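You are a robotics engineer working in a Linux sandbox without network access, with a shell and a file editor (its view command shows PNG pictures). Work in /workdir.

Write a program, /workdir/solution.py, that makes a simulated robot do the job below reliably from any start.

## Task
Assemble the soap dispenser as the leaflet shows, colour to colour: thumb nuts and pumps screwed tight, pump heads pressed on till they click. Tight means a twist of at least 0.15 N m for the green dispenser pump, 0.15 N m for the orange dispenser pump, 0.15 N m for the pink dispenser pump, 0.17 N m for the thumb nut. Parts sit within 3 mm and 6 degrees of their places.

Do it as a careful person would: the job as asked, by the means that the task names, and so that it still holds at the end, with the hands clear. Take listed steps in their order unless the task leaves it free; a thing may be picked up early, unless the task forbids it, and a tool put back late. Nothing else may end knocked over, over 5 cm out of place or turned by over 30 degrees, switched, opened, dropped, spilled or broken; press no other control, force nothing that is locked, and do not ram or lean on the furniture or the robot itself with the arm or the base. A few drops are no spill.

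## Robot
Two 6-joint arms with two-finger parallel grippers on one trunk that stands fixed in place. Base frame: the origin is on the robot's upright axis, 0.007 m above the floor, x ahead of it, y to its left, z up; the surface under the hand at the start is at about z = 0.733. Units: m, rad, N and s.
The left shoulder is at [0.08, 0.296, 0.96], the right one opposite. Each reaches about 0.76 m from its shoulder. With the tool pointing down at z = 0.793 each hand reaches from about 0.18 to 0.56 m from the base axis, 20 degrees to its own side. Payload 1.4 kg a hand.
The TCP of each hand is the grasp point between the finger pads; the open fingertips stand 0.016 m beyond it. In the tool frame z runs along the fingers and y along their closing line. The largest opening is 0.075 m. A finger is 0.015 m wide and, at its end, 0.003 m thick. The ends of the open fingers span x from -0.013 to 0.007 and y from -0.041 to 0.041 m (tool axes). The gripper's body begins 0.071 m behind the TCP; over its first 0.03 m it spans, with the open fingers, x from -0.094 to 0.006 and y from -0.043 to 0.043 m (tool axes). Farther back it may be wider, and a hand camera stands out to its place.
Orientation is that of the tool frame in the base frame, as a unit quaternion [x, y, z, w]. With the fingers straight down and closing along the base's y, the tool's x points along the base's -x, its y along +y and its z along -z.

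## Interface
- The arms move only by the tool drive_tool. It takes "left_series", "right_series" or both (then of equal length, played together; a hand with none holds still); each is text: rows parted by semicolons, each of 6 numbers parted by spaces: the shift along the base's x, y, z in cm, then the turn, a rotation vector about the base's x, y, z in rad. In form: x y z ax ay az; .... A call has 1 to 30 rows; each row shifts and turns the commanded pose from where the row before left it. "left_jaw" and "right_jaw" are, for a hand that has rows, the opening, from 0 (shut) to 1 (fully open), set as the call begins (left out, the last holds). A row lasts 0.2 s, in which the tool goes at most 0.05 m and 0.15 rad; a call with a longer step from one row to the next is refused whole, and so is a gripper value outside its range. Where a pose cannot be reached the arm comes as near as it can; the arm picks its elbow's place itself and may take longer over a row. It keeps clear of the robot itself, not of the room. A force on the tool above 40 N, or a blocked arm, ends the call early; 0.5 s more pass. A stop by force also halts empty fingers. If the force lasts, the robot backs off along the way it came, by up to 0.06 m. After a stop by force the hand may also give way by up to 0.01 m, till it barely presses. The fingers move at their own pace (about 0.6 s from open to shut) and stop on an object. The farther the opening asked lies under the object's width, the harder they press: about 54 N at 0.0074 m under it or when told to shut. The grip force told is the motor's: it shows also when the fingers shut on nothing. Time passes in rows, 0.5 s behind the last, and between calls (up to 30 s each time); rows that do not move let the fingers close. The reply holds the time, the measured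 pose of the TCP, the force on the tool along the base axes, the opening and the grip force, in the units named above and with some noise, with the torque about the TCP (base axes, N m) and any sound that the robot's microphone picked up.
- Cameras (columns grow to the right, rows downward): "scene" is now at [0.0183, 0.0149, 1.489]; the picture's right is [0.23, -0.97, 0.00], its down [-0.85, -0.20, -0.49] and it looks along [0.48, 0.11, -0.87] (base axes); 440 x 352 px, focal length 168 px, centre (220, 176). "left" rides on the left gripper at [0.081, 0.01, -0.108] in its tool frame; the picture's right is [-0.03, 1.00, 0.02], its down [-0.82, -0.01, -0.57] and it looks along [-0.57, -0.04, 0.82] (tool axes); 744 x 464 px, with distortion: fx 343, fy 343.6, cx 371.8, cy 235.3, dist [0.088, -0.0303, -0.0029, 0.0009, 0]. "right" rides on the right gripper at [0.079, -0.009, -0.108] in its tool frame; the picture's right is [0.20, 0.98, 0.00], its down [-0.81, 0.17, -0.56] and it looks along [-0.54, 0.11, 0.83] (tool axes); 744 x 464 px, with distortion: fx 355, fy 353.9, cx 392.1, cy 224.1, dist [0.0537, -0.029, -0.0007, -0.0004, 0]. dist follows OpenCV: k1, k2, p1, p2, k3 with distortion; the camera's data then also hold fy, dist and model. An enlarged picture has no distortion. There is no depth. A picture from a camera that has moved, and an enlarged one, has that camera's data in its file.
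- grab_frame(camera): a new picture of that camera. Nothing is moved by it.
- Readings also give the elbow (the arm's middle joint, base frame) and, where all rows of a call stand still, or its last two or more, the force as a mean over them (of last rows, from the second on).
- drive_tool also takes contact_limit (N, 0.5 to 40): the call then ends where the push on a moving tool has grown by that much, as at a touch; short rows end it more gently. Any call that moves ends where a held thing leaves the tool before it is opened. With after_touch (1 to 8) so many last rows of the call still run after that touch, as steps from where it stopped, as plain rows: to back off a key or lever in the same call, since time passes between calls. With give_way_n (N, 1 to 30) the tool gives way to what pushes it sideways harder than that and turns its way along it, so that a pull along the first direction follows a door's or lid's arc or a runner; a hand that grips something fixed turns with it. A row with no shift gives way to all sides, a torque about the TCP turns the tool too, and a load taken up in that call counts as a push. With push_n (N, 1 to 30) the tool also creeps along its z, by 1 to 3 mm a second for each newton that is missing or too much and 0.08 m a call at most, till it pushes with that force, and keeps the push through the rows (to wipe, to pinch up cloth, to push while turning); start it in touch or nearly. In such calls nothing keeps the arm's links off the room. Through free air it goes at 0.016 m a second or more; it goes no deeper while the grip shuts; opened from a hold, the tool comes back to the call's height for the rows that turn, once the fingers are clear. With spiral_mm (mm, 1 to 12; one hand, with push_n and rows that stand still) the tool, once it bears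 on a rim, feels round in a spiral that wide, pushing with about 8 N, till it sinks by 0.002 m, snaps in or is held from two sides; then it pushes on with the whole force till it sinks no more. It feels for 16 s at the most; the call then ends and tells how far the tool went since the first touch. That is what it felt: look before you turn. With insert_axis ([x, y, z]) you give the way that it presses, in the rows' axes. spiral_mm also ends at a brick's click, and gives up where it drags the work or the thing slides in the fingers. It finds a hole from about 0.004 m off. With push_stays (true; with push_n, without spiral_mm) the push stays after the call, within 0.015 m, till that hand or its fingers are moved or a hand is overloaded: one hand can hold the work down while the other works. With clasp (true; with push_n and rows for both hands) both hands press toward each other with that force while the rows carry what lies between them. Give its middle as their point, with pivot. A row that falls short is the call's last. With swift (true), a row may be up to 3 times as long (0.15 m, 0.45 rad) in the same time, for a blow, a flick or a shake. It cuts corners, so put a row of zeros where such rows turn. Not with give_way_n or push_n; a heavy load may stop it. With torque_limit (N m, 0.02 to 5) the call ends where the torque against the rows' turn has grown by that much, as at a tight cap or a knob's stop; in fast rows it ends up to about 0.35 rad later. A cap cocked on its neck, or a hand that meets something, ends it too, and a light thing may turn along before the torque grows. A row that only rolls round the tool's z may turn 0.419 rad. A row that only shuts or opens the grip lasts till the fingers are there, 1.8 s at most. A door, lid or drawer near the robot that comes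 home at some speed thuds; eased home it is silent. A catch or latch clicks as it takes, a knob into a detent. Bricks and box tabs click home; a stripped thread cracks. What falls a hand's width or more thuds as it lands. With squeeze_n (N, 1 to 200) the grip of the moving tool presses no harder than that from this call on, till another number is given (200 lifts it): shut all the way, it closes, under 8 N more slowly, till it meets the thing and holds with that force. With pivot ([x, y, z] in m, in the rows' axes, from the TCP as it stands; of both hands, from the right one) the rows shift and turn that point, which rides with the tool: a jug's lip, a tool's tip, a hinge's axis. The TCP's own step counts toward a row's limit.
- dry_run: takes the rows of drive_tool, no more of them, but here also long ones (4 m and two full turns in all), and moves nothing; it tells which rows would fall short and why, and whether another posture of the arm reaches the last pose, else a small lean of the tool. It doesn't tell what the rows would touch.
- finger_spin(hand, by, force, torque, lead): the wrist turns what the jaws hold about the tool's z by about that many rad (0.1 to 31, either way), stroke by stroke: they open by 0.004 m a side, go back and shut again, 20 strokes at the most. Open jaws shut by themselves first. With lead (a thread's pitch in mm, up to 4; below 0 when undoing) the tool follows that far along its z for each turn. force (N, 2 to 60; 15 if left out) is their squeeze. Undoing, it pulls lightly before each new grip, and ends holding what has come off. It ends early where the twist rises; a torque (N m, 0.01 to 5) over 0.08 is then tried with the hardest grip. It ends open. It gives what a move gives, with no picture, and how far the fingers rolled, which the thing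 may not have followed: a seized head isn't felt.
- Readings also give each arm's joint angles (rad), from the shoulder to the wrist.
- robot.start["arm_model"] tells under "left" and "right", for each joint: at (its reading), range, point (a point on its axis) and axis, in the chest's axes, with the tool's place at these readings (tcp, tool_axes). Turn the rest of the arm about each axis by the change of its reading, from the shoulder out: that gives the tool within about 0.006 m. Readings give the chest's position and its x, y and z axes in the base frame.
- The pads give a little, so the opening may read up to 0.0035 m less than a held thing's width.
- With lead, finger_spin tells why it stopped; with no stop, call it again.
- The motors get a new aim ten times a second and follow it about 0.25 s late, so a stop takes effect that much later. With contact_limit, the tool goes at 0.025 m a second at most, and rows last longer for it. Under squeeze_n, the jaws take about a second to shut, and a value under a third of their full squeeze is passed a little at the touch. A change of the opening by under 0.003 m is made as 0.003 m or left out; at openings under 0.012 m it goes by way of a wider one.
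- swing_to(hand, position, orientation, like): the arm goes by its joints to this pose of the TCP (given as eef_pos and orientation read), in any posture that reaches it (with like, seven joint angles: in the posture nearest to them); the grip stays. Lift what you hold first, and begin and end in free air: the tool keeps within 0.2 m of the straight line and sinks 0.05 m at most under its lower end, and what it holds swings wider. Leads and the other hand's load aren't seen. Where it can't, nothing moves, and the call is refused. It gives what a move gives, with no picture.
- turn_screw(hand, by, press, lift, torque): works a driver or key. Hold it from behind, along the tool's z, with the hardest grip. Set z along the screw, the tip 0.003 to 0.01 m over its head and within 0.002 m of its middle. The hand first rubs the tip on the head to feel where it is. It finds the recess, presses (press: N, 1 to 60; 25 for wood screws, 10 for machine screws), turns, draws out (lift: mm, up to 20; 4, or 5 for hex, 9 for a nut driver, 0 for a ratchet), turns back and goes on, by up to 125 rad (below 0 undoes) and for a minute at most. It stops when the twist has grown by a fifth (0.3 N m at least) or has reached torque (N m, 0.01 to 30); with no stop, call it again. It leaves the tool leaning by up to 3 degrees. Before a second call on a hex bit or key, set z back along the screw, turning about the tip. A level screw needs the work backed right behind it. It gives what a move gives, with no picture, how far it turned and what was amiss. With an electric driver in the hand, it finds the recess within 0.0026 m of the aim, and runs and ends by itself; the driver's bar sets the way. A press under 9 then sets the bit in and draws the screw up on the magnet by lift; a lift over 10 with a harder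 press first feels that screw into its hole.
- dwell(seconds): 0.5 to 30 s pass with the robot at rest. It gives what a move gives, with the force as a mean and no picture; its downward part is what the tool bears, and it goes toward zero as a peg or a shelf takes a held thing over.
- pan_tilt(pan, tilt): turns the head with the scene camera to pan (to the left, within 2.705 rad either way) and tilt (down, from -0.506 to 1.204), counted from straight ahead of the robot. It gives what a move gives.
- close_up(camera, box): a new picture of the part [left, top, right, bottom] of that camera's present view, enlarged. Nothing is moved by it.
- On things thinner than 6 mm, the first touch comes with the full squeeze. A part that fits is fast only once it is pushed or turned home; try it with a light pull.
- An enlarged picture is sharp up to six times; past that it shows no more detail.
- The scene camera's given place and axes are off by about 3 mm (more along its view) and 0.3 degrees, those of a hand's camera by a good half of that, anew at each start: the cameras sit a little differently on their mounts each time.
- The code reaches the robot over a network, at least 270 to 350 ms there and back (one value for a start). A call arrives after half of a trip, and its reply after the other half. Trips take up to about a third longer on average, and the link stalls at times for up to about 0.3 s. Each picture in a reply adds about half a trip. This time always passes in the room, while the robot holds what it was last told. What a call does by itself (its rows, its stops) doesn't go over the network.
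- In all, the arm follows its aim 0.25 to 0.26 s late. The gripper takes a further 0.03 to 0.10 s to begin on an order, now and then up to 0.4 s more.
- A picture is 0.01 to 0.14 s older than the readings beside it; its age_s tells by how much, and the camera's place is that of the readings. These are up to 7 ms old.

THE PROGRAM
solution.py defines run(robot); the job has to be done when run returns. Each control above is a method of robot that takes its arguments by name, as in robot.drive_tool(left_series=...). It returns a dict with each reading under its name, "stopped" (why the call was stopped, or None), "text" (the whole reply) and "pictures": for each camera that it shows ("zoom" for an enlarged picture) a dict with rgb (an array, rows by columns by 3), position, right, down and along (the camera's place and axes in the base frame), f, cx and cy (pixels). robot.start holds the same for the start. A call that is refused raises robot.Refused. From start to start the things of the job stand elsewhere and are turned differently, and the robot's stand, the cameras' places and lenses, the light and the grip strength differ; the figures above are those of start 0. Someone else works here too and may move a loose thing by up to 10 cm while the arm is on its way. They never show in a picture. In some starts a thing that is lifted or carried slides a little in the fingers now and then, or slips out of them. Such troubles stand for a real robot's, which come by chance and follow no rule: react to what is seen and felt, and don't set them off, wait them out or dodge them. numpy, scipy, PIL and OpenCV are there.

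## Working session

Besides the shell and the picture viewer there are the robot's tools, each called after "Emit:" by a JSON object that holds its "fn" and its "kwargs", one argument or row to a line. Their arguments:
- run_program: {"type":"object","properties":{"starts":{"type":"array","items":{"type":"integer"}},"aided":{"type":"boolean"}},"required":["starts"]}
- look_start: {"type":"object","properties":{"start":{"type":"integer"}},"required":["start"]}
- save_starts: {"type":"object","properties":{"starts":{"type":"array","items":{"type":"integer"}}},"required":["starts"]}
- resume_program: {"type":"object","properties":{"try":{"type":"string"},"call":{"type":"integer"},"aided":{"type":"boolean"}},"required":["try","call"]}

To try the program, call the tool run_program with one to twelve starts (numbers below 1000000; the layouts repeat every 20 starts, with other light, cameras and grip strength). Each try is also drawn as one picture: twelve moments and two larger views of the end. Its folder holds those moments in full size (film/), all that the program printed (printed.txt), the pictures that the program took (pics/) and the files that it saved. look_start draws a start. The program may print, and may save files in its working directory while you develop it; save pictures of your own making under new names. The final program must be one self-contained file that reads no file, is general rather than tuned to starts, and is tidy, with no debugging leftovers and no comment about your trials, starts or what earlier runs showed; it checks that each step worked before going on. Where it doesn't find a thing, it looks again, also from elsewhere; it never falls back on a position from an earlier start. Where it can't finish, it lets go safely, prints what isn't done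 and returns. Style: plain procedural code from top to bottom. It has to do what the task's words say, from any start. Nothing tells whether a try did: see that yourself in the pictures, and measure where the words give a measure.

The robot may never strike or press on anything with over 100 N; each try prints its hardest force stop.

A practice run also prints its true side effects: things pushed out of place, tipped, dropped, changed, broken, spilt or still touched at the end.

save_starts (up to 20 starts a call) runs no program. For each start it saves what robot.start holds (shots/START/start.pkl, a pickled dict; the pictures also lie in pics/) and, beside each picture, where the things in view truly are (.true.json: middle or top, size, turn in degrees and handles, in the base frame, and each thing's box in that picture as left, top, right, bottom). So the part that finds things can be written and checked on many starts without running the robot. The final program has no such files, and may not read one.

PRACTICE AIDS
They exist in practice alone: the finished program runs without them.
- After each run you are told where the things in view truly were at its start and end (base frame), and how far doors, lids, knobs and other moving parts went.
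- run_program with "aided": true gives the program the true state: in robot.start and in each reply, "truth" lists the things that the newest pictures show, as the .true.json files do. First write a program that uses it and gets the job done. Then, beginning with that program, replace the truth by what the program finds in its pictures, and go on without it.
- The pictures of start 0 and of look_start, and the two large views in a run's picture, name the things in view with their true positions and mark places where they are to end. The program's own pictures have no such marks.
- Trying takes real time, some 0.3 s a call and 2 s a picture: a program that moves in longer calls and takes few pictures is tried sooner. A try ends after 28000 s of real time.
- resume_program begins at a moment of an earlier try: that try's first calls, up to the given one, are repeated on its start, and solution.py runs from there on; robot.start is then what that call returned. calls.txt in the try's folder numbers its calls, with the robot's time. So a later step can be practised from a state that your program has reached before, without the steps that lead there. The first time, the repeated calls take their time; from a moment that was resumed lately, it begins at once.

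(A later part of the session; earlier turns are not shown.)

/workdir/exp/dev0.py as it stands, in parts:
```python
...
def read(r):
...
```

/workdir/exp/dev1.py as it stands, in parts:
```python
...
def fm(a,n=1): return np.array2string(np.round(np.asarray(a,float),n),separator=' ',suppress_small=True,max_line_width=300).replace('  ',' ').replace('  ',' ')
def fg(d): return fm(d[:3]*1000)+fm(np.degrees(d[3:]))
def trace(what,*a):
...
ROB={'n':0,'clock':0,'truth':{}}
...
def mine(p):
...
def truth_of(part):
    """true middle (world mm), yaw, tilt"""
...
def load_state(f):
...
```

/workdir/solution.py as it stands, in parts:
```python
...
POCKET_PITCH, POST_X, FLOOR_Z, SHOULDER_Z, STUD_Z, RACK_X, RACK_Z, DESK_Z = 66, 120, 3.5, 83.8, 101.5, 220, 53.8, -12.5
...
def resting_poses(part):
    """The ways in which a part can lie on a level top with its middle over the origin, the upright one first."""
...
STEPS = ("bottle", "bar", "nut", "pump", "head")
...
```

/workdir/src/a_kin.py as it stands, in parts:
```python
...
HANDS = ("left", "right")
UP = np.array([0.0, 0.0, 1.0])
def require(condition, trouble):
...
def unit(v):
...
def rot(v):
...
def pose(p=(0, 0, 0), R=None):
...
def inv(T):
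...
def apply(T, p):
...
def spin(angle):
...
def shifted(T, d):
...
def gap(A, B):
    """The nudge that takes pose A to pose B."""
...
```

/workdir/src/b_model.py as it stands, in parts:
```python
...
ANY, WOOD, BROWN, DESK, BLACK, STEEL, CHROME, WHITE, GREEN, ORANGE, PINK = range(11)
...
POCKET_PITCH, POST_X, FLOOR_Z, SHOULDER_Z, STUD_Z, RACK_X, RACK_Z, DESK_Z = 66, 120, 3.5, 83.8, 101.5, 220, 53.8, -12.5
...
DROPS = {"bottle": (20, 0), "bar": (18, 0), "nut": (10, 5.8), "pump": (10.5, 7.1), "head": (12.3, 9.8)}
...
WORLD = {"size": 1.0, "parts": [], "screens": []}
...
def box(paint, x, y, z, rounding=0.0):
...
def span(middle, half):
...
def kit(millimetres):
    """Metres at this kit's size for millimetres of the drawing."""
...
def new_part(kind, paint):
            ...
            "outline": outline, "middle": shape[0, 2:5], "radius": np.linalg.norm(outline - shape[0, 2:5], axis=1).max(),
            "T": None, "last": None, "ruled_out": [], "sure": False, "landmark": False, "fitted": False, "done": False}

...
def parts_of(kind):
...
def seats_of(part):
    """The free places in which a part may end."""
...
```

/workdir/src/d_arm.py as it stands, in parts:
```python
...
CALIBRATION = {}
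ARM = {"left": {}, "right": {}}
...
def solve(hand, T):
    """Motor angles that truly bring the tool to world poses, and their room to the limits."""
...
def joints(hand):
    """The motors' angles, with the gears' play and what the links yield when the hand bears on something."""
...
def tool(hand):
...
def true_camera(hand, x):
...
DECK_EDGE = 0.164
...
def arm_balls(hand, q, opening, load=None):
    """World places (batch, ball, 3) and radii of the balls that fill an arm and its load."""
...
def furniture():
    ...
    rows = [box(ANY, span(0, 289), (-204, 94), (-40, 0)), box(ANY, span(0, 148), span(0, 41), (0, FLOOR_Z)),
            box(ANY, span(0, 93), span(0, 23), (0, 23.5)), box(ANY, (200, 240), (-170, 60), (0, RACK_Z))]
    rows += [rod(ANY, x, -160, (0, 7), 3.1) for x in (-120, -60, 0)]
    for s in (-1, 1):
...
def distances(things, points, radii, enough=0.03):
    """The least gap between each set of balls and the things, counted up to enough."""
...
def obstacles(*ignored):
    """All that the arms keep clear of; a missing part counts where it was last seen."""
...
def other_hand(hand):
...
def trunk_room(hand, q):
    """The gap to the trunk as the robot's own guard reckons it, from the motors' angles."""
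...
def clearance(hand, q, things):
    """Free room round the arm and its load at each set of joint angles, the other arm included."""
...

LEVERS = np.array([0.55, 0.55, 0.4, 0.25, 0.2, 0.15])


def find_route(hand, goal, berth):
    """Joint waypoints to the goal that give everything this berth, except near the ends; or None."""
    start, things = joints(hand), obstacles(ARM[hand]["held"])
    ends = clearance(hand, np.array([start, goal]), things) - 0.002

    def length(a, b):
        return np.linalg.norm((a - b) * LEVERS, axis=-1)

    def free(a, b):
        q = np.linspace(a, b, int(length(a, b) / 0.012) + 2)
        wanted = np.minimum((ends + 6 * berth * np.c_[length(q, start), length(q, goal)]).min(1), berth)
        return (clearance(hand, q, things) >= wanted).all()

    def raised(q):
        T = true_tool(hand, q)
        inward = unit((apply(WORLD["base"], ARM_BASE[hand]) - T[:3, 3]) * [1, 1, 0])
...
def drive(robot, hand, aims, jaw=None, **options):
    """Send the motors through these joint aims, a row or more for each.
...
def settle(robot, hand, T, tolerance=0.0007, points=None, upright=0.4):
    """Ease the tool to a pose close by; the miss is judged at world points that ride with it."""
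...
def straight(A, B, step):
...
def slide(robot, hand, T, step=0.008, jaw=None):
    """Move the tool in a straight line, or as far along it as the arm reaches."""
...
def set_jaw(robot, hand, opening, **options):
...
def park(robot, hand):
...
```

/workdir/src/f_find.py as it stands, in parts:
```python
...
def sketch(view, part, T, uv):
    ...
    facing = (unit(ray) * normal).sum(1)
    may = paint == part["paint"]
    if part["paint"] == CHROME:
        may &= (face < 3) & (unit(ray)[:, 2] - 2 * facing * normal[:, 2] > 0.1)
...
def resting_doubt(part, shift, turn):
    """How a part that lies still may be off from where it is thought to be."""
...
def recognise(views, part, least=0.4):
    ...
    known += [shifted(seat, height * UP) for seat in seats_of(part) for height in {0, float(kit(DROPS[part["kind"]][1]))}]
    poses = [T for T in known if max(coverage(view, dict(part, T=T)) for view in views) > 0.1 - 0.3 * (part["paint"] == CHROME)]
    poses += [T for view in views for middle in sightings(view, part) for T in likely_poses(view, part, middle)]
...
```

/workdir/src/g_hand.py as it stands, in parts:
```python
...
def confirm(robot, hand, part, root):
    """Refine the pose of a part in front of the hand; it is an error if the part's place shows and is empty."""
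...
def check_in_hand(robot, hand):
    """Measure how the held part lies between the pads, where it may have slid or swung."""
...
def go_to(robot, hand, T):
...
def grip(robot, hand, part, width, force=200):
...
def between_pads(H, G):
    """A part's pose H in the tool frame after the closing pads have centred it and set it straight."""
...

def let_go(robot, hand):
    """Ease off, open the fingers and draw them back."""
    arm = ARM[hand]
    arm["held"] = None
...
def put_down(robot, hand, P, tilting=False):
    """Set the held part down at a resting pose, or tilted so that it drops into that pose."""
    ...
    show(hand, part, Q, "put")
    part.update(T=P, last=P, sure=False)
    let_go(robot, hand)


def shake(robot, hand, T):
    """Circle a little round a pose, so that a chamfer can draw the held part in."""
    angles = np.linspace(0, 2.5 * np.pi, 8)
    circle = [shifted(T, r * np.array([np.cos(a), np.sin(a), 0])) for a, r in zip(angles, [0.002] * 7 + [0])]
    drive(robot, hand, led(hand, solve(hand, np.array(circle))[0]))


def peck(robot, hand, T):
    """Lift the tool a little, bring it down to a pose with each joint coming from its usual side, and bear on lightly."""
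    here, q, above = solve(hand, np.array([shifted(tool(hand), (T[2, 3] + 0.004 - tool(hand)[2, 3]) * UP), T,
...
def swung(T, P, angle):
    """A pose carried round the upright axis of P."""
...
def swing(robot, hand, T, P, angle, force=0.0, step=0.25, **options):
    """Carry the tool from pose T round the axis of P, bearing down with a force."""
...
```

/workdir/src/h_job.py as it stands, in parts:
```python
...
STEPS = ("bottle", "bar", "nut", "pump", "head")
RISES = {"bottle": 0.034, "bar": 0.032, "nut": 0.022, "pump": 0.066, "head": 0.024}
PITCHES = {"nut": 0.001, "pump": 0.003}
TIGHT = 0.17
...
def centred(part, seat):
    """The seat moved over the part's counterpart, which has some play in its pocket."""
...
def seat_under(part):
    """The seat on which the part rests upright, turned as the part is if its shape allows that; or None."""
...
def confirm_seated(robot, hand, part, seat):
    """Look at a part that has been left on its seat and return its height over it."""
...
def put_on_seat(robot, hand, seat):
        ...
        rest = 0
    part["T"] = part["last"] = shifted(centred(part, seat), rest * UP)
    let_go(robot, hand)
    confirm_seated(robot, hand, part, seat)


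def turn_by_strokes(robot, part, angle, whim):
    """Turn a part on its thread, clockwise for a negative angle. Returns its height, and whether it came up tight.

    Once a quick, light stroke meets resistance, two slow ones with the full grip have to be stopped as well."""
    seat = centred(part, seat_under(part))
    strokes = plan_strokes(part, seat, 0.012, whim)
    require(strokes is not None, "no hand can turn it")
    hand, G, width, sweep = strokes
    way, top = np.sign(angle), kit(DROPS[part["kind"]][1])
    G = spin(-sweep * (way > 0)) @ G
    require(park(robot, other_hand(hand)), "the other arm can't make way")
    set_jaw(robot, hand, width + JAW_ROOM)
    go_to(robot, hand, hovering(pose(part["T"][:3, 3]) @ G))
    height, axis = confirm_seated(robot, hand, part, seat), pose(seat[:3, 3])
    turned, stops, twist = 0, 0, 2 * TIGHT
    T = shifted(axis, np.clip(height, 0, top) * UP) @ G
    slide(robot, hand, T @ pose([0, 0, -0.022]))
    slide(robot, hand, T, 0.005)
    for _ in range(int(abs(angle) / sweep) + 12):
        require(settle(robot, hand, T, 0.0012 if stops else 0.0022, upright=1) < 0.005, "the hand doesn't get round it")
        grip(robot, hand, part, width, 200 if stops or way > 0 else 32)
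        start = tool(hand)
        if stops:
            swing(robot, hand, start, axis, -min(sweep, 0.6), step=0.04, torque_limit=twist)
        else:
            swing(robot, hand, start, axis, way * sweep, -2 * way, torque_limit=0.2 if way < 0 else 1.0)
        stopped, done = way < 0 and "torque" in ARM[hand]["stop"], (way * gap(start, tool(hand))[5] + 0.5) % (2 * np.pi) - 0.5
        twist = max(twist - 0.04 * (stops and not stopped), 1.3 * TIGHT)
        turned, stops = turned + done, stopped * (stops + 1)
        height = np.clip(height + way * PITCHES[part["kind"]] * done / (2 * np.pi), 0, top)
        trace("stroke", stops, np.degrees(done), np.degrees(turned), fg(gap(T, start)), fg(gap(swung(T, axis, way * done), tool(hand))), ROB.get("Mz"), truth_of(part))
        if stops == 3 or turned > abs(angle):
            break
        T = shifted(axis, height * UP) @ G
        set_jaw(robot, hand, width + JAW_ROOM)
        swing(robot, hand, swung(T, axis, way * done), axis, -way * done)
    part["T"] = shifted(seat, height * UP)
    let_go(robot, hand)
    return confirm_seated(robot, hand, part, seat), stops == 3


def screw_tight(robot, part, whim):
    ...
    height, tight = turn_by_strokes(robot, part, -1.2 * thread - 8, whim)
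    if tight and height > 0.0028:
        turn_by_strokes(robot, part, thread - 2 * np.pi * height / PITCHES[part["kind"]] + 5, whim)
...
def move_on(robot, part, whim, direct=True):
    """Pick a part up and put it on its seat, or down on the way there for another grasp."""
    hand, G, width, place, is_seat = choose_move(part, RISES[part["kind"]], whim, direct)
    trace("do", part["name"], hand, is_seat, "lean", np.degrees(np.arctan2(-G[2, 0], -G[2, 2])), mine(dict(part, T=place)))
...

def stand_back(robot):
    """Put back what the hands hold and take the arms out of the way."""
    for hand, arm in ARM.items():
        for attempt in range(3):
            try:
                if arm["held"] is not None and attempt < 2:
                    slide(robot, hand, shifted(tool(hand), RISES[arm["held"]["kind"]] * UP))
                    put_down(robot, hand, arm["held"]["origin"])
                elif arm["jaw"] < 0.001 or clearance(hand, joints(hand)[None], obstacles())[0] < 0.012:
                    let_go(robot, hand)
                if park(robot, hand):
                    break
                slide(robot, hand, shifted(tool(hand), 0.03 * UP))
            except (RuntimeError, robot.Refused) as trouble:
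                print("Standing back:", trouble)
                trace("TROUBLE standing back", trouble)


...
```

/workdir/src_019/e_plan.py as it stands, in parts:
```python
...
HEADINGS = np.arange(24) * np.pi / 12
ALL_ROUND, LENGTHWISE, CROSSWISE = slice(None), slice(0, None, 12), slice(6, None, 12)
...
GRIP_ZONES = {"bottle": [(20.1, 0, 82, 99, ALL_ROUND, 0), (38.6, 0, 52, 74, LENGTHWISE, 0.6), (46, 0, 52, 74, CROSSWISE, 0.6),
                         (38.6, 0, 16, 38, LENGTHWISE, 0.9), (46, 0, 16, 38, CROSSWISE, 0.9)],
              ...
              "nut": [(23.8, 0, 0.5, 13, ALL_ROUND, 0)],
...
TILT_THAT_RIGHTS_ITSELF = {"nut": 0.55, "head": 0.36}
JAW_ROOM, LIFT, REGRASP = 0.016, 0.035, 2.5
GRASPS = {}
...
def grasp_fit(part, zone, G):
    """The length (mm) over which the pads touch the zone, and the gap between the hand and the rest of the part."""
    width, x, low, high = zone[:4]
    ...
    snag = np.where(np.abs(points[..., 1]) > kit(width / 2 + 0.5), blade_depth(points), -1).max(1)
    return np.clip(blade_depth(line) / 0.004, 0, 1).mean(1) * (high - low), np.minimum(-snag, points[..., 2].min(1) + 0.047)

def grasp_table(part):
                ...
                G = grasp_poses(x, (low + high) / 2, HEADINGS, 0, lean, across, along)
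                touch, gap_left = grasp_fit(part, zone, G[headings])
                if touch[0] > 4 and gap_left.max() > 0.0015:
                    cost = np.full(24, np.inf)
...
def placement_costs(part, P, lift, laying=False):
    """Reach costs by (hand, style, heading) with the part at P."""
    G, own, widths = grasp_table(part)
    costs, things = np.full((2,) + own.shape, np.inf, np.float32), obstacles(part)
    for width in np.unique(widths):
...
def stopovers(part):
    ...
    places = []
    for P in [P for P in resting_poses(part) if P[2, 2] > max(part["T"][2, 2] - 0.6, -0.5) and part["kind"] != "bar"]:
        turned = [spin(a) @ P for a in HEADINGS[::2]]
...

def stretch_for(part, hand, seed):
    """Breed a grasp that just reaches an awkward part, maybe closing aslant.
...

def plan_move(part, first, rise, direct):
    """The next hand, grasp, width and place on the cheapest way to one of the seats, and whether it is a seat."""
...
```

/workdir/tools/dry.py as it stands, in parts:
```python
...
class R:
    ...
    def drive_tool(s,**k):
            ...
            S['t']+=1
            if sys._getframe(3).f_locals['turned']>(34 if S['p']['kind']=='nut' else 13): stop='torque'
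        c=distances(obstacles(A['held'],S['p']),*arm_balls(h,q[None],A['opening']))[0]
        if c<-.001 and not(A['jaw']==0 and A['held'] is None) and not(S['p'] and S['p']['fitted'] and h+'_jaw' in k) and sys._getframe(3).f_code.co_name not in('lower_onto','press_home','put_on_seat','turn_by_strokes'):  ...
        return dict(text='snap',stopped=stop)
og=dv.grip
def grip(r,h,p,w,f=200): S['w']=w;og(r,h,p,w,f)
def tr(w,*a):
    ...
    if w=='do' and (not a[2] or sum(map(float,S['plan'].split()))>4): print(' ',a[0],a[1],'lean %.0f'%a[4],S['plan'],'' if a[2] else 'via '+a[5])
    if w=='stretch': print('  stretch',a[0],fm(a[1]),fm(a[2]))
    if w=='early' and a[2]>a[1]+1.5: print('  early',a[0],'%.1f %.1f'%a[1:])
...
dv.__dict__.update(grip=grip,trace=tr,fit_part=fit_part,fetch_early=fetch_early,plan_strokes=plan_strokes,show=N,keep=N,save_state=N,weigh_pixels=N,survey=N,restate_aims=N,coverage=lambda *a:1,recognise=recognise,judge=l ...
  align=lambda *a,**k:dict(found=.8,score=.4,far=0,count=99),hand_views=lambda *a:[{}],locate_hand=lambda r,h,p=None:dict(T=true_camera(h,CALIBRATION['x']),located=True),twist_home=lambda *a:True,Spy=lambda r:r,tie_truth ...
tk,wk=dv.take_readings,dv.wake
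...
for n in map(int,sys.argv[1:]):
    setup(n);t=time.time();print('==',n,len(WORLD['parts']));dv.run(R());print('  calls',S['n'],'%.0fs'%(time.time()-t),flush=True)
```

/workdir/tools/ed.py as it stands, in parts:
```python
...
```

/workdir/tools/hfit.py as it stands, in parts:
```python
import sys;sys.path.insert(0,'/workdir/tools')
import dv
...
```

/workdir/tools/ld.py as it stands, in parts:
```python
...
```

```bash
cd /workdir; cat > /tmp/e.py <<'E'
import sys;sys.path.insert(0,'/workdir/tools')
from ed import *
sub('d_arm.py','''box(ANY, span(0, 93), span(0, 23), (0, 23.5)), box(ANY, (200, 240), (-170, 60), (0, RACK_Z))]
''','''box(ANY, span(0, 93), span(0, 23), (0, 23.5)), box(ANY, (200, 240), (-170, 60), (45.5, RACK_Z)),
            box(ANY, (200, 240), (-170, -162), (0, RACK_Z)), box(ANY, (200, 240), (52, 60), (0, RACK_Z))]
''')
sub('d_arm.py','''LEVERS = np.array([0.55, 0.55, 0.4, 0.25, 0.2, 0.15])

''','''LEVERS = np.array([0.55, 0.55, 0.4, 0.25, 0.2, 0.15])
WAYS_UP = unit(list(itertools.product(range(-2, 3), range(-2, 3), (0.7, 2))))


def leeway(hand, poses, opening, things, load=None):
    """The least gap at each tool pose: to the things, to the trunk and, scaled down, to the end of the arm's reach."""
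    q, room = solve(hand, poses)
    return np.min([(room + 0.02) / 20, trunk_room(hand, q), distances(things, *arm_balls(hand, q, opening, load))], 0)


def stepped_clear(hand, T, step, opening):
    """A tool pose moved by a step, which is turned aside as far as the hand and its load need to get past things."""
    load, ways = ARM[hand]["held"], np.r_[[unit(step)], WAYS_UP]
    gaps = [leeway(hand, shifted([T] * len(ways), ways * reach), opening, obstacles(load), load)
            for reach in np.linspace(0.007, 0.035, 5)]
    return shifted(T, np.linalg.norm(step) * ways[np.argmax(np.minimum(gaps, 0.002).sum(0) + 0.01 * ways @ ways[0])])

''')
sub('e_plan.py','''    """The length (mm) over which the pads touch the zone, and the gap between the hand and the rest of the part."""''',
'''    """The length (mm) over which the pads touch the zone, and the rest of the part's gaps to the fingers and the palm."""''')
sub('e_plan.py','np.minimum(-snag, points[..., 2].min(1) + 0.047)','-snag, points[..., 2].min(1) + 0.047')
sub('e_plan.py','''                touch, gap_left = grasp_fit(part, zone, G[headings])
''','''                touch, *gaps = grasp_fit(part, zone, G[headings])
                gap_left = np.min(gaps, 0)
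''')
sub('e_plan.py','P[2, 2] > max(part["T"][2, 2] - 0.6, -0.5) and','P[2, 2] > part["T"][2, 2] - 0.6 and')
redef('e_plan.py','stretch_for','''
def stretch_for(part, hand, zone, seed):
    """Breed a grasp that just reaches an awkward part, maybe closing aslant.

    Returns its least gap, its pose, and its pose once the pads have set the part straight."""
    rng, things, along_bar = np.random.default_rng(seed), obstacles(), 0.03 * (part["kind"] == "bar")
    width, x, low, high, headings, _ = zone
    limits = np.array([[low + 3.5, -4, -0.4, -4, -8, 0, -along_bar, 0], [high - 2, 4, 0.4, 4, 5, 12, along_bar, 1]])
    genes = rng.uniform(*limits, (30000, 8))
    for generation in range(12):
        if headings != ALL_ROUND:
            genes[:, 1] = HEADINGS[headings][0] - np.pi * (np.cos(genes[:, 1] - HEADINGS[headings][0]) < 0)
        offsets = np.outer(genes[:, 6], [1, 0, 0])
        T = part["T"] @ shifted(grasp_poses(x, *genes.T[:6]), offsets)
        hopeful = np.argsort(-np.minimum(np.minimum(solve(hand, T)[1], -0.3 - T[:, 2, 2]), -0.1), kind="stable")[:1200]
        genes, T, offsets = genes[hopeful], T[hopeful], offsets[hopeful]
        held = grasp_poses(x, *(genes[:, :6] * [1, 1, 0, 1, 1, 1]).T)
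        touch, gap_left, _ = grasp_fit(part, zone, held)
        way = unit(UP + genes[:, 7:] * (-T[:, :3, 2] - UP))
        gaps = [leeway(hand, shifted(T, way * reach), kit(width) + 0.009, things) for reach in (0, 0.012, 0.025, 0.04)]
        gaps = np.min(gaps + [(touch - 3.5) / 500, gap_left, 0.004 - 0.01 * np.abs(genes[:, 2])], 0)
        best = np.argsort(-gaps)[:25]
        result = gaps[best[0]], inv(part["T"]) @ T[best[0]], shifted(held, offsets)[best[0]]
        changes = rng.normal(size=(500, 8)) * [2, 0.15, 0.15, 0.1, 3, 3, 0.01, 0.3] * 0.8 ** generation
        genes = np.clip(np.repeat(genes[best], 20, 0) + changes, *limits)
    return result
''')
redef('e_plan.py','choose_move','''
def plan_stopover(part, hand, held, width):
    """Where to set down a part that is held by a grasp which isn't in the table; or None."""
    table, own = grasp_table(part), np.full(24, np.inf, np.float32)
    own[:24 if part["kind"] in ("nut", "pump") else 1] = 9
    style = [spin(a) @ held for a in HEADINGS], own, width
    GRASPS[part["kind"]] = [np.concatenate([old, [new]]) for old, new in zip(table, style)]
    first = np.full((2, len(table[2]) + 1, 24), np.inf, np.float32)
    first[HANDS.index(hand), -1] = own
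    move = plan_move(part, first, False)
    GRASPS[part["kind"]] = table
    return None if move is None else move[3] @ move[1] @ inv(held)


def choose_move(part, whim, direct):
    first = taking_costs(part)
    move = plan_move(part, first + whims(whim, first.shape[1:]) + np.repeat(whims(whim, (2, 1, 8)), 3, 2), direct)
    if move is not None:
        return move
    stretches = [(*stretch_for(part, hand, zone, int(10 * whim)), hand, zone) for hand in HANDS for zone in GRIP_ZONES[part["kind"]]]
    for gap_left, grasp, held, hand, zone in sorted(stretches, key=lambda s: 0.0007 * s[4][-1] - s[0])[:4]:
        trace("stretch", hand, zone[:4], gap_left * 1000, np.degrees(gap(grasp, held)[3:]))
        place = plan_stopover(part, hand, held, kit(zone[0])) if gap_left > -0.002 else None
        if place is not None:
            return hand, grasp, kit(zone[0]), place, False
    raise RuntimeError("no hand gets at it")
''')
sub('e_plan.py','def plan_move(part, first, rise, direct):','def plan_move(part, first, direct):')
sub('e_plan.py','''    G, own, widths = grasp_table(part)
    places, onward = [], []''','''    G, own, widths = grasp_table(part)
    places, onward, rise = [], [], RISES[part["kind"]]''')
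sub('h_job.py','RISES = {"bottle": 0.034, "bar": 0.032, "nut": 0.022, "pump": 0.066, "head": 0.024}\n','')
sub('e_plan.py','JAW_ROOM, LIFT, REGRASP =','RISES = {"bottle": 0.034, "bar": 0.032, "nut": 0.022, "pump": 0.066, "head": 0.024}\nJAW_ROOM, LIFT, REGRASP =')
sub('h_job.py','choose_move(part, RISES[part["kind"]], whim, direct)','choose_move(part, whim, direct)')
redef('g_hand.py','pick_up','''
def jaw_for(hand, T, width, part):
    """An opening round a part that leaves the fingers some room on their outer sides too."""
    rooms = np.array([JAW_ROOM, 0.012, 0.009, 0.006])
    gaps = [leeway(hand, T[None], width + room, obstacles(part))[0] for room in rooms]
    return width + rooms[np.argmax(np.minimum(gaps, rooms / 2 - 0.004) + rooms / 8)]


def way_out(hand, T, opening):
    """A near and a farther pose by which the open hand leaves a grasp or comes to it."""
    near = stepped_clear(hand, T, -0.022 * T[:3, 2], opening)
    return near, stepped_clear(hand, near, 0.02 * UP - 0.01 * T[:3, 2], opening)


def come_near(robot, hand, part, T, width):
    """Bring the open hand to hover before a grasp; returns the opening with which to go on."""
    require(park(robot, other_hand(hand)), "the other arm can't make way")
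    opening = jaw_for(hand, T, width, part)
    far = way_out(hand, T, opening)[1]
    set_jaw(robot, hand, opening + 0.014 * (leeway(hand, far[None], opening + 0.014, obstacles())[0] > 0.003))
    go_to(robot, hand, far)
    return opening


def pick_up(robot, hand, part, G, width):
    opening = come_near(robot, hand, part, part["T"] @ G, width)
    confirm(robot, hand, part, resting_doubt(part, 0.002, 2.4))
    slide(robot, hand, way_out(hand, part["T"] @ G, opening)[0], 0.005, opening)
    confirm(robot, hand, part, resting_doubt(part, 0.001, 1.2))
    slide(robot, hand, part["T"] @ G, 0.005)
    part.update(sure=False, landmark=False, fitted=False, origin=part["T"], grasp=G)
    require(settle(robot, hand, part["T"] @ G, 0.0012, upright=1) < 0.0035, "the hand doesn't get round it")
    grip(robot, hand, part, width)
    part["in_hand"] = between_pads(inv(tool(hand)) @ part["T"], G)
    ARM[hand]["held"] = part
    under_deck = DECK_EDGE + 0.008 - apply(inv(WORLD["base"]) @ part["T"], part["outline"])[:, 0].min()
    if under_deck > 0:
        slide(robot, hand, shifted(tool(hand), 0.005 * UP + under_deck * WORLD["base"][:3, 0]), 0.005)
    lift, guided = UP * lift_from(part, part["T"]), part["T"][2, 3] > 0.04
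    slide(robot, hand, shifted(tool(hand), lift) if guided else stepped_clear(hand, tool(hand), lift, width))
    check_in_hand(robot, hand)
''')
redef('g_hand.py','let_go','''
def let_go(robot, hand, part):
    """Ease off, open the fingers and draw them back."""
    arm = ARM[hand]
    arm["held"] = None
    drive(robot, hand, [joints(hand) + arm["bias"]])
    if arm["jaw"] < 0.001:
        set_jaw(robot, hand, jaw_for(hand, tool(hand), arm["opening"], part) if part else arm["opening"] + JAW_ROOM)
    for T in way_out(hand, tool(hand), arm["jaw"]):
        slide(robot, hand, T)
''')
sub('g_hand.py','''    part.update(T=P, last=P, sure=False)
    let_go(robot, hand)''','''    part.update(T=P, last=P, sure=False)
    let_go(robot, hand, part)


def lay_aside(robot, hand):
    """Set the held part down on a free place that suits the way it is held, or else where it came from."""
    arm, part = ARM[hand], ARM[hand]["held"]
    slide(robot, hand, shifted(tool(hand), RISES[part["kind"]] * UP))
    for held in (inv(part["in_hand"]), part["grasp"]):
        place = plan_stopover(part, hand, held, arm["opening"])
        if place is not None:
            return put_down(robot, hand, place, rights_itself(part))
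    return put_down(robot, hand, part["origin"])''')
sub('h_job.py','''    let_go(robot, hand)
    confirm_seated(robot, hand, part, seat)
''','''    let_go(robot, hand, part)
    confirm_seated(robot, hand, part, seat)
''')
sub('h_job.py','''    part["T"] = part["last"] = shifted(centred(part, seat), rest * UP)
''','''    part["T"] = part["last"] = shifted(centred(part, seat), rest * UP)
    part["turned"] = 0
''')
sub('b_model.py','''"T": None, "last": None, "ruled_out": [], "sure": False,''','''"T": None, "last": None, "ruled_out": [], "turned": 0, "sure": False,''')
redef('h_job.py','turn_by_strokes','''
def turn_by_strokes(robot, part, angle, whim):
    """Turn a part on its thread, clockwise for a negative angle. Returns its height, and whether it came up tight.

    Once a quick, light stroke meets resistance, two slow ones with the full grip have to be stopped at once as well."""
    seat = centred(part, seat_under(part))
    strokes = plan_strokes(part, seat, 0.012, whim)
    require(strokes is not None, "no hand can turn it")
    hand, G, width, sweep = strokes
    way, top = np.sign(angle), kit(DROPS[part["kind"]][1])
    G = spin(-sweep * (way > 0)) @ G
    opening = come_near(robot, hand, part, pose(part["T"][:3, 3]) @ G, width)
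    height, axis = confirm_seated(robot, hand, part, seat), pose(seat[:3, 3])
    turned, stops, twist, short = 0, 0, 2 * TIGHT, min(sweep, 0.6)
    T = shifted(axis, np.clip(height, 0, top) * UP) @ G
    slide(robot, hand, way_out(hand, T, opening)[0], jaw=opening)
    slide(robot, hand, T, 0.005)
    for _ in range(int(abs(angle) / sweep) + 14):
        require(settle(robot, hand, T, 0.0012 if stops else 0.0022, upright=1) < 0.005, "the hand doesn't get round it")
        grip(robot, hand, part, width, 200 if stops or way > 0 else 32)
        start = tool(hand)
        if stops:
            swing(robot, hand, start, axis, -short, step=0.04, torque_limit=twist)
        else:
            swing(robot, hand, start, axis, way * sweep, -2 * way, torque_limit=0.2 if way < 0 else 1.0)
        stopped, done = way < 0 and "torque" in ARM[hand]["stop"], (way * gap(start, tool(hand))[5] + 0.5) % (2 * np.pi) - 0.5
        twist = max(twist - 0.03 * (stops > 0 and done > 0.33), 1.4 * TIGHT)
        turned, stops = turned + done, stopped * (stops * (done < 0.33) + 1)
        part["turned"] -= way * done
        height = np.clip(height + way * PITCHES[part["kind"]] * done / (2 * np.pi), 0, top)
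        trace("stroke", stops, np.degrees(done), np.degrees(turned), fg(gap(T, start)), fg(gap(swung(T, axis, way * done), tool(hand))), ROB.get("Mz"), truth_of(part))
        if stops == 3 or turned > abs(angle):
            break
        here = swung(T, axis, way * done)
        T = shifted(axis, height * UP) @ spin(-min(sweep - short, 0.7) * (stops == 2)) @ G
        set_jaw(robot, hand, opening)
        back = (-way * gap(here, T)[5] + 1) % (2 * np.pi) - 1
        swing(robot, hand, swung(T, axis, way * back), axis, -way * back)
    part["T"] = shifted(seat, height * UP)
    let_go(robot, hand, part)
    return confirm_seated(robot, hand, part, seat), stops == 3
''')
sub('h_job.py','if tight and height > 0.0028:','if tight and height > 0.0028 and part["turned"] < 0.65 * thread:')
redef('h_job.py','stand_back','''
def stand_back(robot):
    """Lay aside what the hands hold and take the arms out of the way."""
    for hand, arm in sorted(ARM.items(), key=lambda item: item[1]["held"] is not None):
        for attempt in range(3 * ("rest" in arm)):
            try:
                if arm["held"] is not None and attempt < 2:
                    lay_aside(robot, hand)
                elif arm["jaw"] < 0.001 or clearance(hand, joints(hand)[None], obstacles())[0] < 0.012:
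                    let_go(robot, hand, arm["held"])
                if park(robot, hand):
                    break
                slide(robot, hand, stepped_clear(hand, tool(hand), 0.03 * UP, arm["opening"]))
            except (RuntimeError, robot.Refused) as trouble:
                print("Standing back:", trouble)
                trace("TROUBLE standing back", trouble)
''')
sub('f_find.py','''    may = paint == part["paint"]
''','''    nearest = cv2.remap(view["nearest"], (uv / 2).astype(np.float32), None, cv2.INTER_NEAREST).ravel()
    may = (paint == part["paint"]) & ((depth < nearest + 0.012) | (nearest == 0))
''')
sub('f_find.py','''    poses = [T for T in known if max(''','''    if part["kind"] == "nut" and parts_of("bar")[0]["fitted"]:
        known += [seat @ spin(a) @ pose(kit([10, 0, 6]), rot([0, 0.52, 0])) for seat in seats_of(part) for a in HEADINGS[::4]]
    poses = [T for T in known if max(''')
E
python3 /tmp/e.py
cd tools; python3 - <<'E'
from ed import *
sub('tools/dry.py',"hand_views=lambda *a:[{}]","hand_views=lambda r,h,p:(dict(T=true_camera(h,CALIBRATION['x'])),[{}]),peck=lambda r,h,T:(opk(r,h,T),slide(r,h,shifted(T,-.004*UP)))")
sub('tools/dry.py',"og=dv.grip","og=dv.grip;opk=dv.peck")
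sub('tools/dry.py',"'lower_onto',","'lower_into','<lambda>','engage',")
sub('tools/dry.py',"print('  stretch',a[0],fm(a[1]),fm(a[2]))","print('  stretch',a[0],a[1],fm(a[2]),fm(a[3]))\n    if w=='watch': S.setdefault('watch',[]).append('%s%.1f'%(S['p']['kind'][0],a[1]))")
sub('tools/dry.py',"print('  calls',S['n'],","print('  watch',*S.pop('watch',[]),'calls',S['n'],")
E
timeout 560 python3 dry.py 9 > /tmp/d1.txt 2>&1 & timeout 560 python3 dry.py 18 > /tmp/d2.txt 2>&1; wait; cat /tmp/d1.txt /tmp/d2.txt | cut -c1-200 | head -60
```

```text
== 9 12
  stretch left (23.8, 0, 0.5, 13) -0.3 [19.2 11.2 -0. ]
  nut left lean 48 9.0 4.2 via [-218.6 17.  9.4] yaw 75 tilt 0.0
Trouble with the nut: it doesn't come up tight
Trouble with the nut: it doesn't come up tight
Trouble with the nut: it doesn't come up tight
Trouble with the nut: it doesn't come up tight
Trouble with the nut: it doesn't come up tight
Trouble with the nut: it doesn't come up tight
Trouble with the nut: it doesn't come up tight
Trouble with the nut: it doesn't come up tight
Trouble with the nut: it doesn't come up tight
Trouble with the nut: it doesn't come up tight
Trouble with the nut: it doesn't come up tight
Trouble with the nut: it doesn't come up tight
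    strokes nut ('left', 60, 50)
Trouble with the nut: it doesn't come up tight
    strokes nut ('right', 60, 60)
Trouble with the nut: it doesn't come up tight
Trouble with the nut: it doesn't come up tight
Trouble with the nut: it doesn't come up tight
    strokes nut ('left', 60, 50)
Trouble with the nut: it doesn't come up tight
Trouble with the nut: it doesn't come up tight
Trouble with the nut: it doesn't come up tight
Stopped: not every nut could be fitted
Not done: green pump, green head, orange pump, orange head, pink pump, pink head, nut, nut
  watch n4.2 n3.4 calls 3983 60s
== 18 12
  stretch left (22, 0, 0.5, 18.5) 3.9 [0.2 0.3 0. ]
  pink head left lean 34 9.0 3.4 via [-184.4 -95.7 9.8] yaw 90 tilt 0.0
Trouble with the nut: it doesn't come up tight
Trouble with the nut: it doesn't come up tight
Trouble with the nut: it doesn't come up tight
Trouble with the nut: it doesn't come up tight
Trouble with the nut: it doesn't come up tight
Trouble with the nut: it doesn't come up tight
Trouble with the nut: it doesn't come up tight
Trouble with the nut: it doesn't come up tight
Trouble with the nut: it doesn't come up tight
Trouble with the nut: it doesn't come up tight
Trouble with the nut: it doesn't come up tight
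Trouble with the nut: it doesn't come up tight
Trouble with the nut: it doesn't come up tight
Trouble with the nut: it doesn't come up tight
Trouble with the nut: it doesn't come up tight
Trouble with the nut: it doesn't come up tight
Trouble with the nut: it doesn't come up tight
Trouble with the nut: it doesn't come up tight
Trouble with the nut: it doesn't come up tight
Stopped: not every nut could be fitted
Not done: green pump, orange pump, pink pump, green head, orange head, pink head, nut, nut
  watch n3.2 n6.2 calls 3201 62s
```

```bash
cd /workdir/tools; python3 - <<'E'
from ed import *
sub('tools/dry.py',"else 13): stop='torque'","else 13): stop='torque';A['q']=q=q-A['moved']")
E
cat > st.py <<'E'
# st.py run:n:name  -> choose_move in the world kept at call n
import dv,sys
from dv import *
def tr(w,*a):
    if w=='stretch': print('  stretch',a[0],a[1],fm(a[2]),fm(a[3]))
dv.trace=tr
for a in sys.argv[1:]:
    run,n,name,*wh=a.split(':');GRASPS.clear()
    load_state(f'/workdir/runs/{run}/state_cal.pkl')
    for w,V,W in lazy(run,lambda w,m:m>=int(n)): WORLD.update(W);break
    for A in ARM.values(): A['watched']=None
    WORLD['parts']=[dict(new_part(p['kind'],p['paint']),**{k:p[k] for k in('T','last','fitted','done')}) for p in WORLD['parts']]
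    for p in WORLD['parts']:
        if p['name']==name.replace('_',' ') and not p['fitted'] and p['T'] is not None:
          for whim in wh or [0]:
            t=time.time();print(run,p['name'],mine(p),end='')
            try: h,G,wd,P,s=choose_move(p,float(whim),True);T=p['T']@G;o=jaw_for(h,T,wd,p);print('  ->',h,'z',fm(T[:3,2],2),'at',fm(G[:3,3]*1e3,0),'room %.0f'%((o-wd)*1e3),'way',[fm((x-T)[:3,3]*1e3,0) for x in way_out(h,T,o)],s,mine(dict(p,T=P)),'%.0fs'%(time.time()-t))
            except RuntimeError as e: print('  ',e)
E
grep -m2 "TROUBLE" ../runs/019_start11[148]/trace.txt | cut -c9-100; grep "TROUBLE orange head no" ../runs/019_start114/trace.txt | head -1
(timeout 560 python3 dry.py 18 ; python3 st.py 019_start109:48:nut:0:0.4:0.8 ) 2>&1 | cut -c1-220 | head -30
```

```text
019_start111/trace.txt:136 235/246 TROUBLE bar stopped in row 6 (left hand): the held thing 
019_start111/trace.txt:147 245/262 TROUBLE bar no hand gets at it
019_start114/trace.txt:101 244/199 TROUBLE nut it isn't to be found
019_start114/trace.txt:151 335/300 TROUBLE nut it isn't where it was expected
019_start118/trace.txt:167 296/305 TROUBLE bar it has slid too far in the fingers
019_start118/trace.txt:605 950/1341 TROUBLE nut it doesn't go onto its seat
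1727 2758/4472 TROUBLE orange head no grasp takes it to its seat
== 18 12
  stretch left (22, 0, 0.5, 18.5) 3.9 [0.2 0.3 0. ]
  pink head left lean 34 9.0 3.4 via [-184.4 -95.7 9.8] yaw 90 tilt 0.0
  green head left lean 150 2.0 6.9 via [-235.9 -125.6 8.4] yaw 90 tilt 90.0
  HIT -6.6 green head ['set_jaw', 'let_go', 'put_on_seat']
  orange head right lean -50 4.8 3.8 via [-166.1 -147.1 9.8] yaw 30 tilt 0.0
The dispenser is assembled.
  watch n3.2 n6.2 p6.1 p5.7 p5.0 h2.5 h3.6 h3.6 calls 633 244s
019_start109 nut [ 80. -163.8 9.2] yaw -0 tilt 0.0  -> right z [-0.54 0.54 -0.64] at [ 4. -4. 18.] room 16 way ['[ 12. -12. 14.]', '[ 17. -17. 41.]'] True [-117.6 0. 99.1] yaw -75 tilt 0.0 1s
019_start109 nut [ 80. -163.8 9.2] yaw -0 tilt 0.0  -> right z [ 0.66 0.38 -0.64] at [-5. -3. 18.] room 16 way ['[-15. -8. 14.]', '[-21. -12. 41.]'] True [-117.6 0. 99.1] yaw 30 tilt 0.0 1s
019_start109 nut [ 80. -163.8 9.2] yaw -0 tilt 0.0  -> right z [ 0.54 0.54 -0.64] at [-4. -4. 18.] room 16 way ['[-12. -12. 14.]', '[-17. -17. 41.]'] True [-117.6 0. 99.1] yaw 15 tilt 0.0 1s
019_start109 nut [171.6 46.4 9.2] yaw 0 tilt 0.0  stretch left (23.8, 0, 0.5, 13) 1.2 [11.1 10.1 -0. ]
  -> left z [ 0.66 0.36 -0.66] at [-6. -2. 20.] room 12 way ['[-7. 15. 15.]', '[-14. 11. 41.]'] False [-214.6 16.7 9.2] yaw 60 tilt 0.0 8s
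019_start109 nut [171.6 46.4 9.2] yaw 0 tilt 0.0  stretch left (23.8, 0, 0.5, 13) 1.2 [11.1 10.4 0. ]
  -> left z [ 0.66 0.37 -0.65] at [-7. -2. 20.] room 12 way ['[ 0. 0. 22.]', '[-7. -4. 49.]'] False [-214.6 16.7 9.2] yaw 60 tilt 0.0 7s
019_start109 nut [171.6 46.4 9.2] yaw 0 tilt 0.0  stretch left (23.8, 0, 0.5, 13) 1.2 [10.3 9.2 -0. ]
  -> left z [ 0.66 0.37 -0.66] at [-6. -2. 20.] room 16 way ['[ 0. 0. 22.]', '[-7. -4. 49.]'] False [-214.6 16.7 9.2] yaw 60 tilt 0.0 7s
```

```bash
cd /workdir/tools; grep "TROUBLE nut no" ../runs/019_start118/trace.txt | head -1;  grep "TROUBLE nut no" ../runs/019_start109/trace.txt | head -1; (python3 st.py 019_start111:147:bar 019_start114:1727:orange_head > /tmp/d1.txt 2>&1 &  python3 st.py 019_start118:$(grep "TROUBLE nut no" ../runs/019_start118/trace.txt | head -1 | cut -d' ' -f1):nut > /tmp/d2.txt 2>&1; wait); cat /tmp/d1.txt /tmp/d2.txt | cut -c1-220
```

```text
658 1032/1422 TROUBLE nut no hand gets at it
362 714/830 TROUBLE nut no hand gets at it
019_start114 orange head [-203.3 12.7 10.2] yaw 16 tilt 0.0  -> left z [-0.14 0.48 -0.87] at [-0. -3. 20.] room 16 way ['[ 3. -11. 19.]', '[ 4. -15. 48.]'] True [ 0. -8.1 119. ] yaw 0 tilt 0.0 2s
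019_start118 nut [223.9 -85.1 10.7] yaw 93 tilt 90.0  stretch right (23.8, 0, 0.5, 13) 1.1 [-0.6 1.4 -0. ]
  -> right z [ 0.04 0.37 -0.93] at [-5. 11. 12.] room 12 way ['[ 0. -10. 20.]', '[ -0. -14. 49.]'] False [-142.5 -126.6 10.8] yaw 90 tilt 90.0 25s
```

```bash
cd /workdir/tools; cat > stress.py <<'E'
import sys;A=sys.argv[1:];sys.argv=sys.argv[:1]
from dry import *
rng=np.random.default_rng(int(A[0]));LOGS=[]
dv.trace=lambda w,*a: LOGS.append('%.1f'%a[2]) if w=='stretch' else None
for it in range(int(A[1])):
    n=it%20;setup(n);kind=STEPS[rng.integers(5)] if len(A)<3 else A[2]
    for p in WORLD['parts']:
        if STEPS.index(p['kind'])<STEPS.index(kind): p.update(T=seats_of(p)[0],fitted=True)
    P=parts_of(kind)
    if not P: continue
    p=P[rng.integers(len(P))];T0=p['T'];R=resting_poses(p)
    for k in range(200):
        a=rng.uniform(0,7);xy=T0[:3,3]*[1,1,0]+rng.uniform(.03,.1)*np.array([np.cos(a),np.sin(a),0])
        Q=R[0 if rng.random()<.5 or kind=='bar' else rng.integers(len(R))];Q=spin(rng.uniform(0,7) if kind!='bar' else rng.normal()*.4)@Q
        on=abs(xy[0])<kit(289) and kit(-204)<xy[1]<kit(94)
        p['T']=shifted(Q,xy+UP*(0 if on else kit(DESK_Z)))
        if kind=='bar' and k%2: p['T']=shifted(p['T'],kit([0,0,11.7]))
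        if xy[1]>-.22 and distances(obstacles(p),apply(p['T'],p['outline'])[None],0.)[0]>-.0008: break
    t=time.time();LOGS.clear()
    try: m=choose_move(p,0,True);r='seat' if m[4] else 'via'
    except RuntimeError as e: r='FAIL'
    print(r,n,kind,mine(p),LOGS,'%.0fs'%(time.time()-t),flush=True)
    if r=='FAIL': pickle.dump((n,WORLD,WORLD['parts'].index(p) if 0 else [q is p for q in WORLD['parts']].index(True)),open('/tmp/fail_%s_%d.pkl'%(A[0],it),'wb'))
E
OMP_NUM_THREADS=1 nohup nice -n 19 python3 stress.py 1 200 > /tmp/stress1.txt 2>&1 &
cd /workdir; cat src/*.py exp/dev1.py > solution.py; python3 -c "import ast;ast.parse(open('solution.py').read())"; sleep 45; cat /tmp/stress1.txt
```

```text
seat 0 nut [ 173.1 -173.6 9.6] yaw 170 tilt 0.0 [] 1s
via 1 bar [ 58.9 -108.2 3.8] yaw 7 tilt 0.0 ['1.9'] 29s
seat 2 head [ -11.1 -155.4 10.8] yaw 105 tilt 0.0 [] 2s
```

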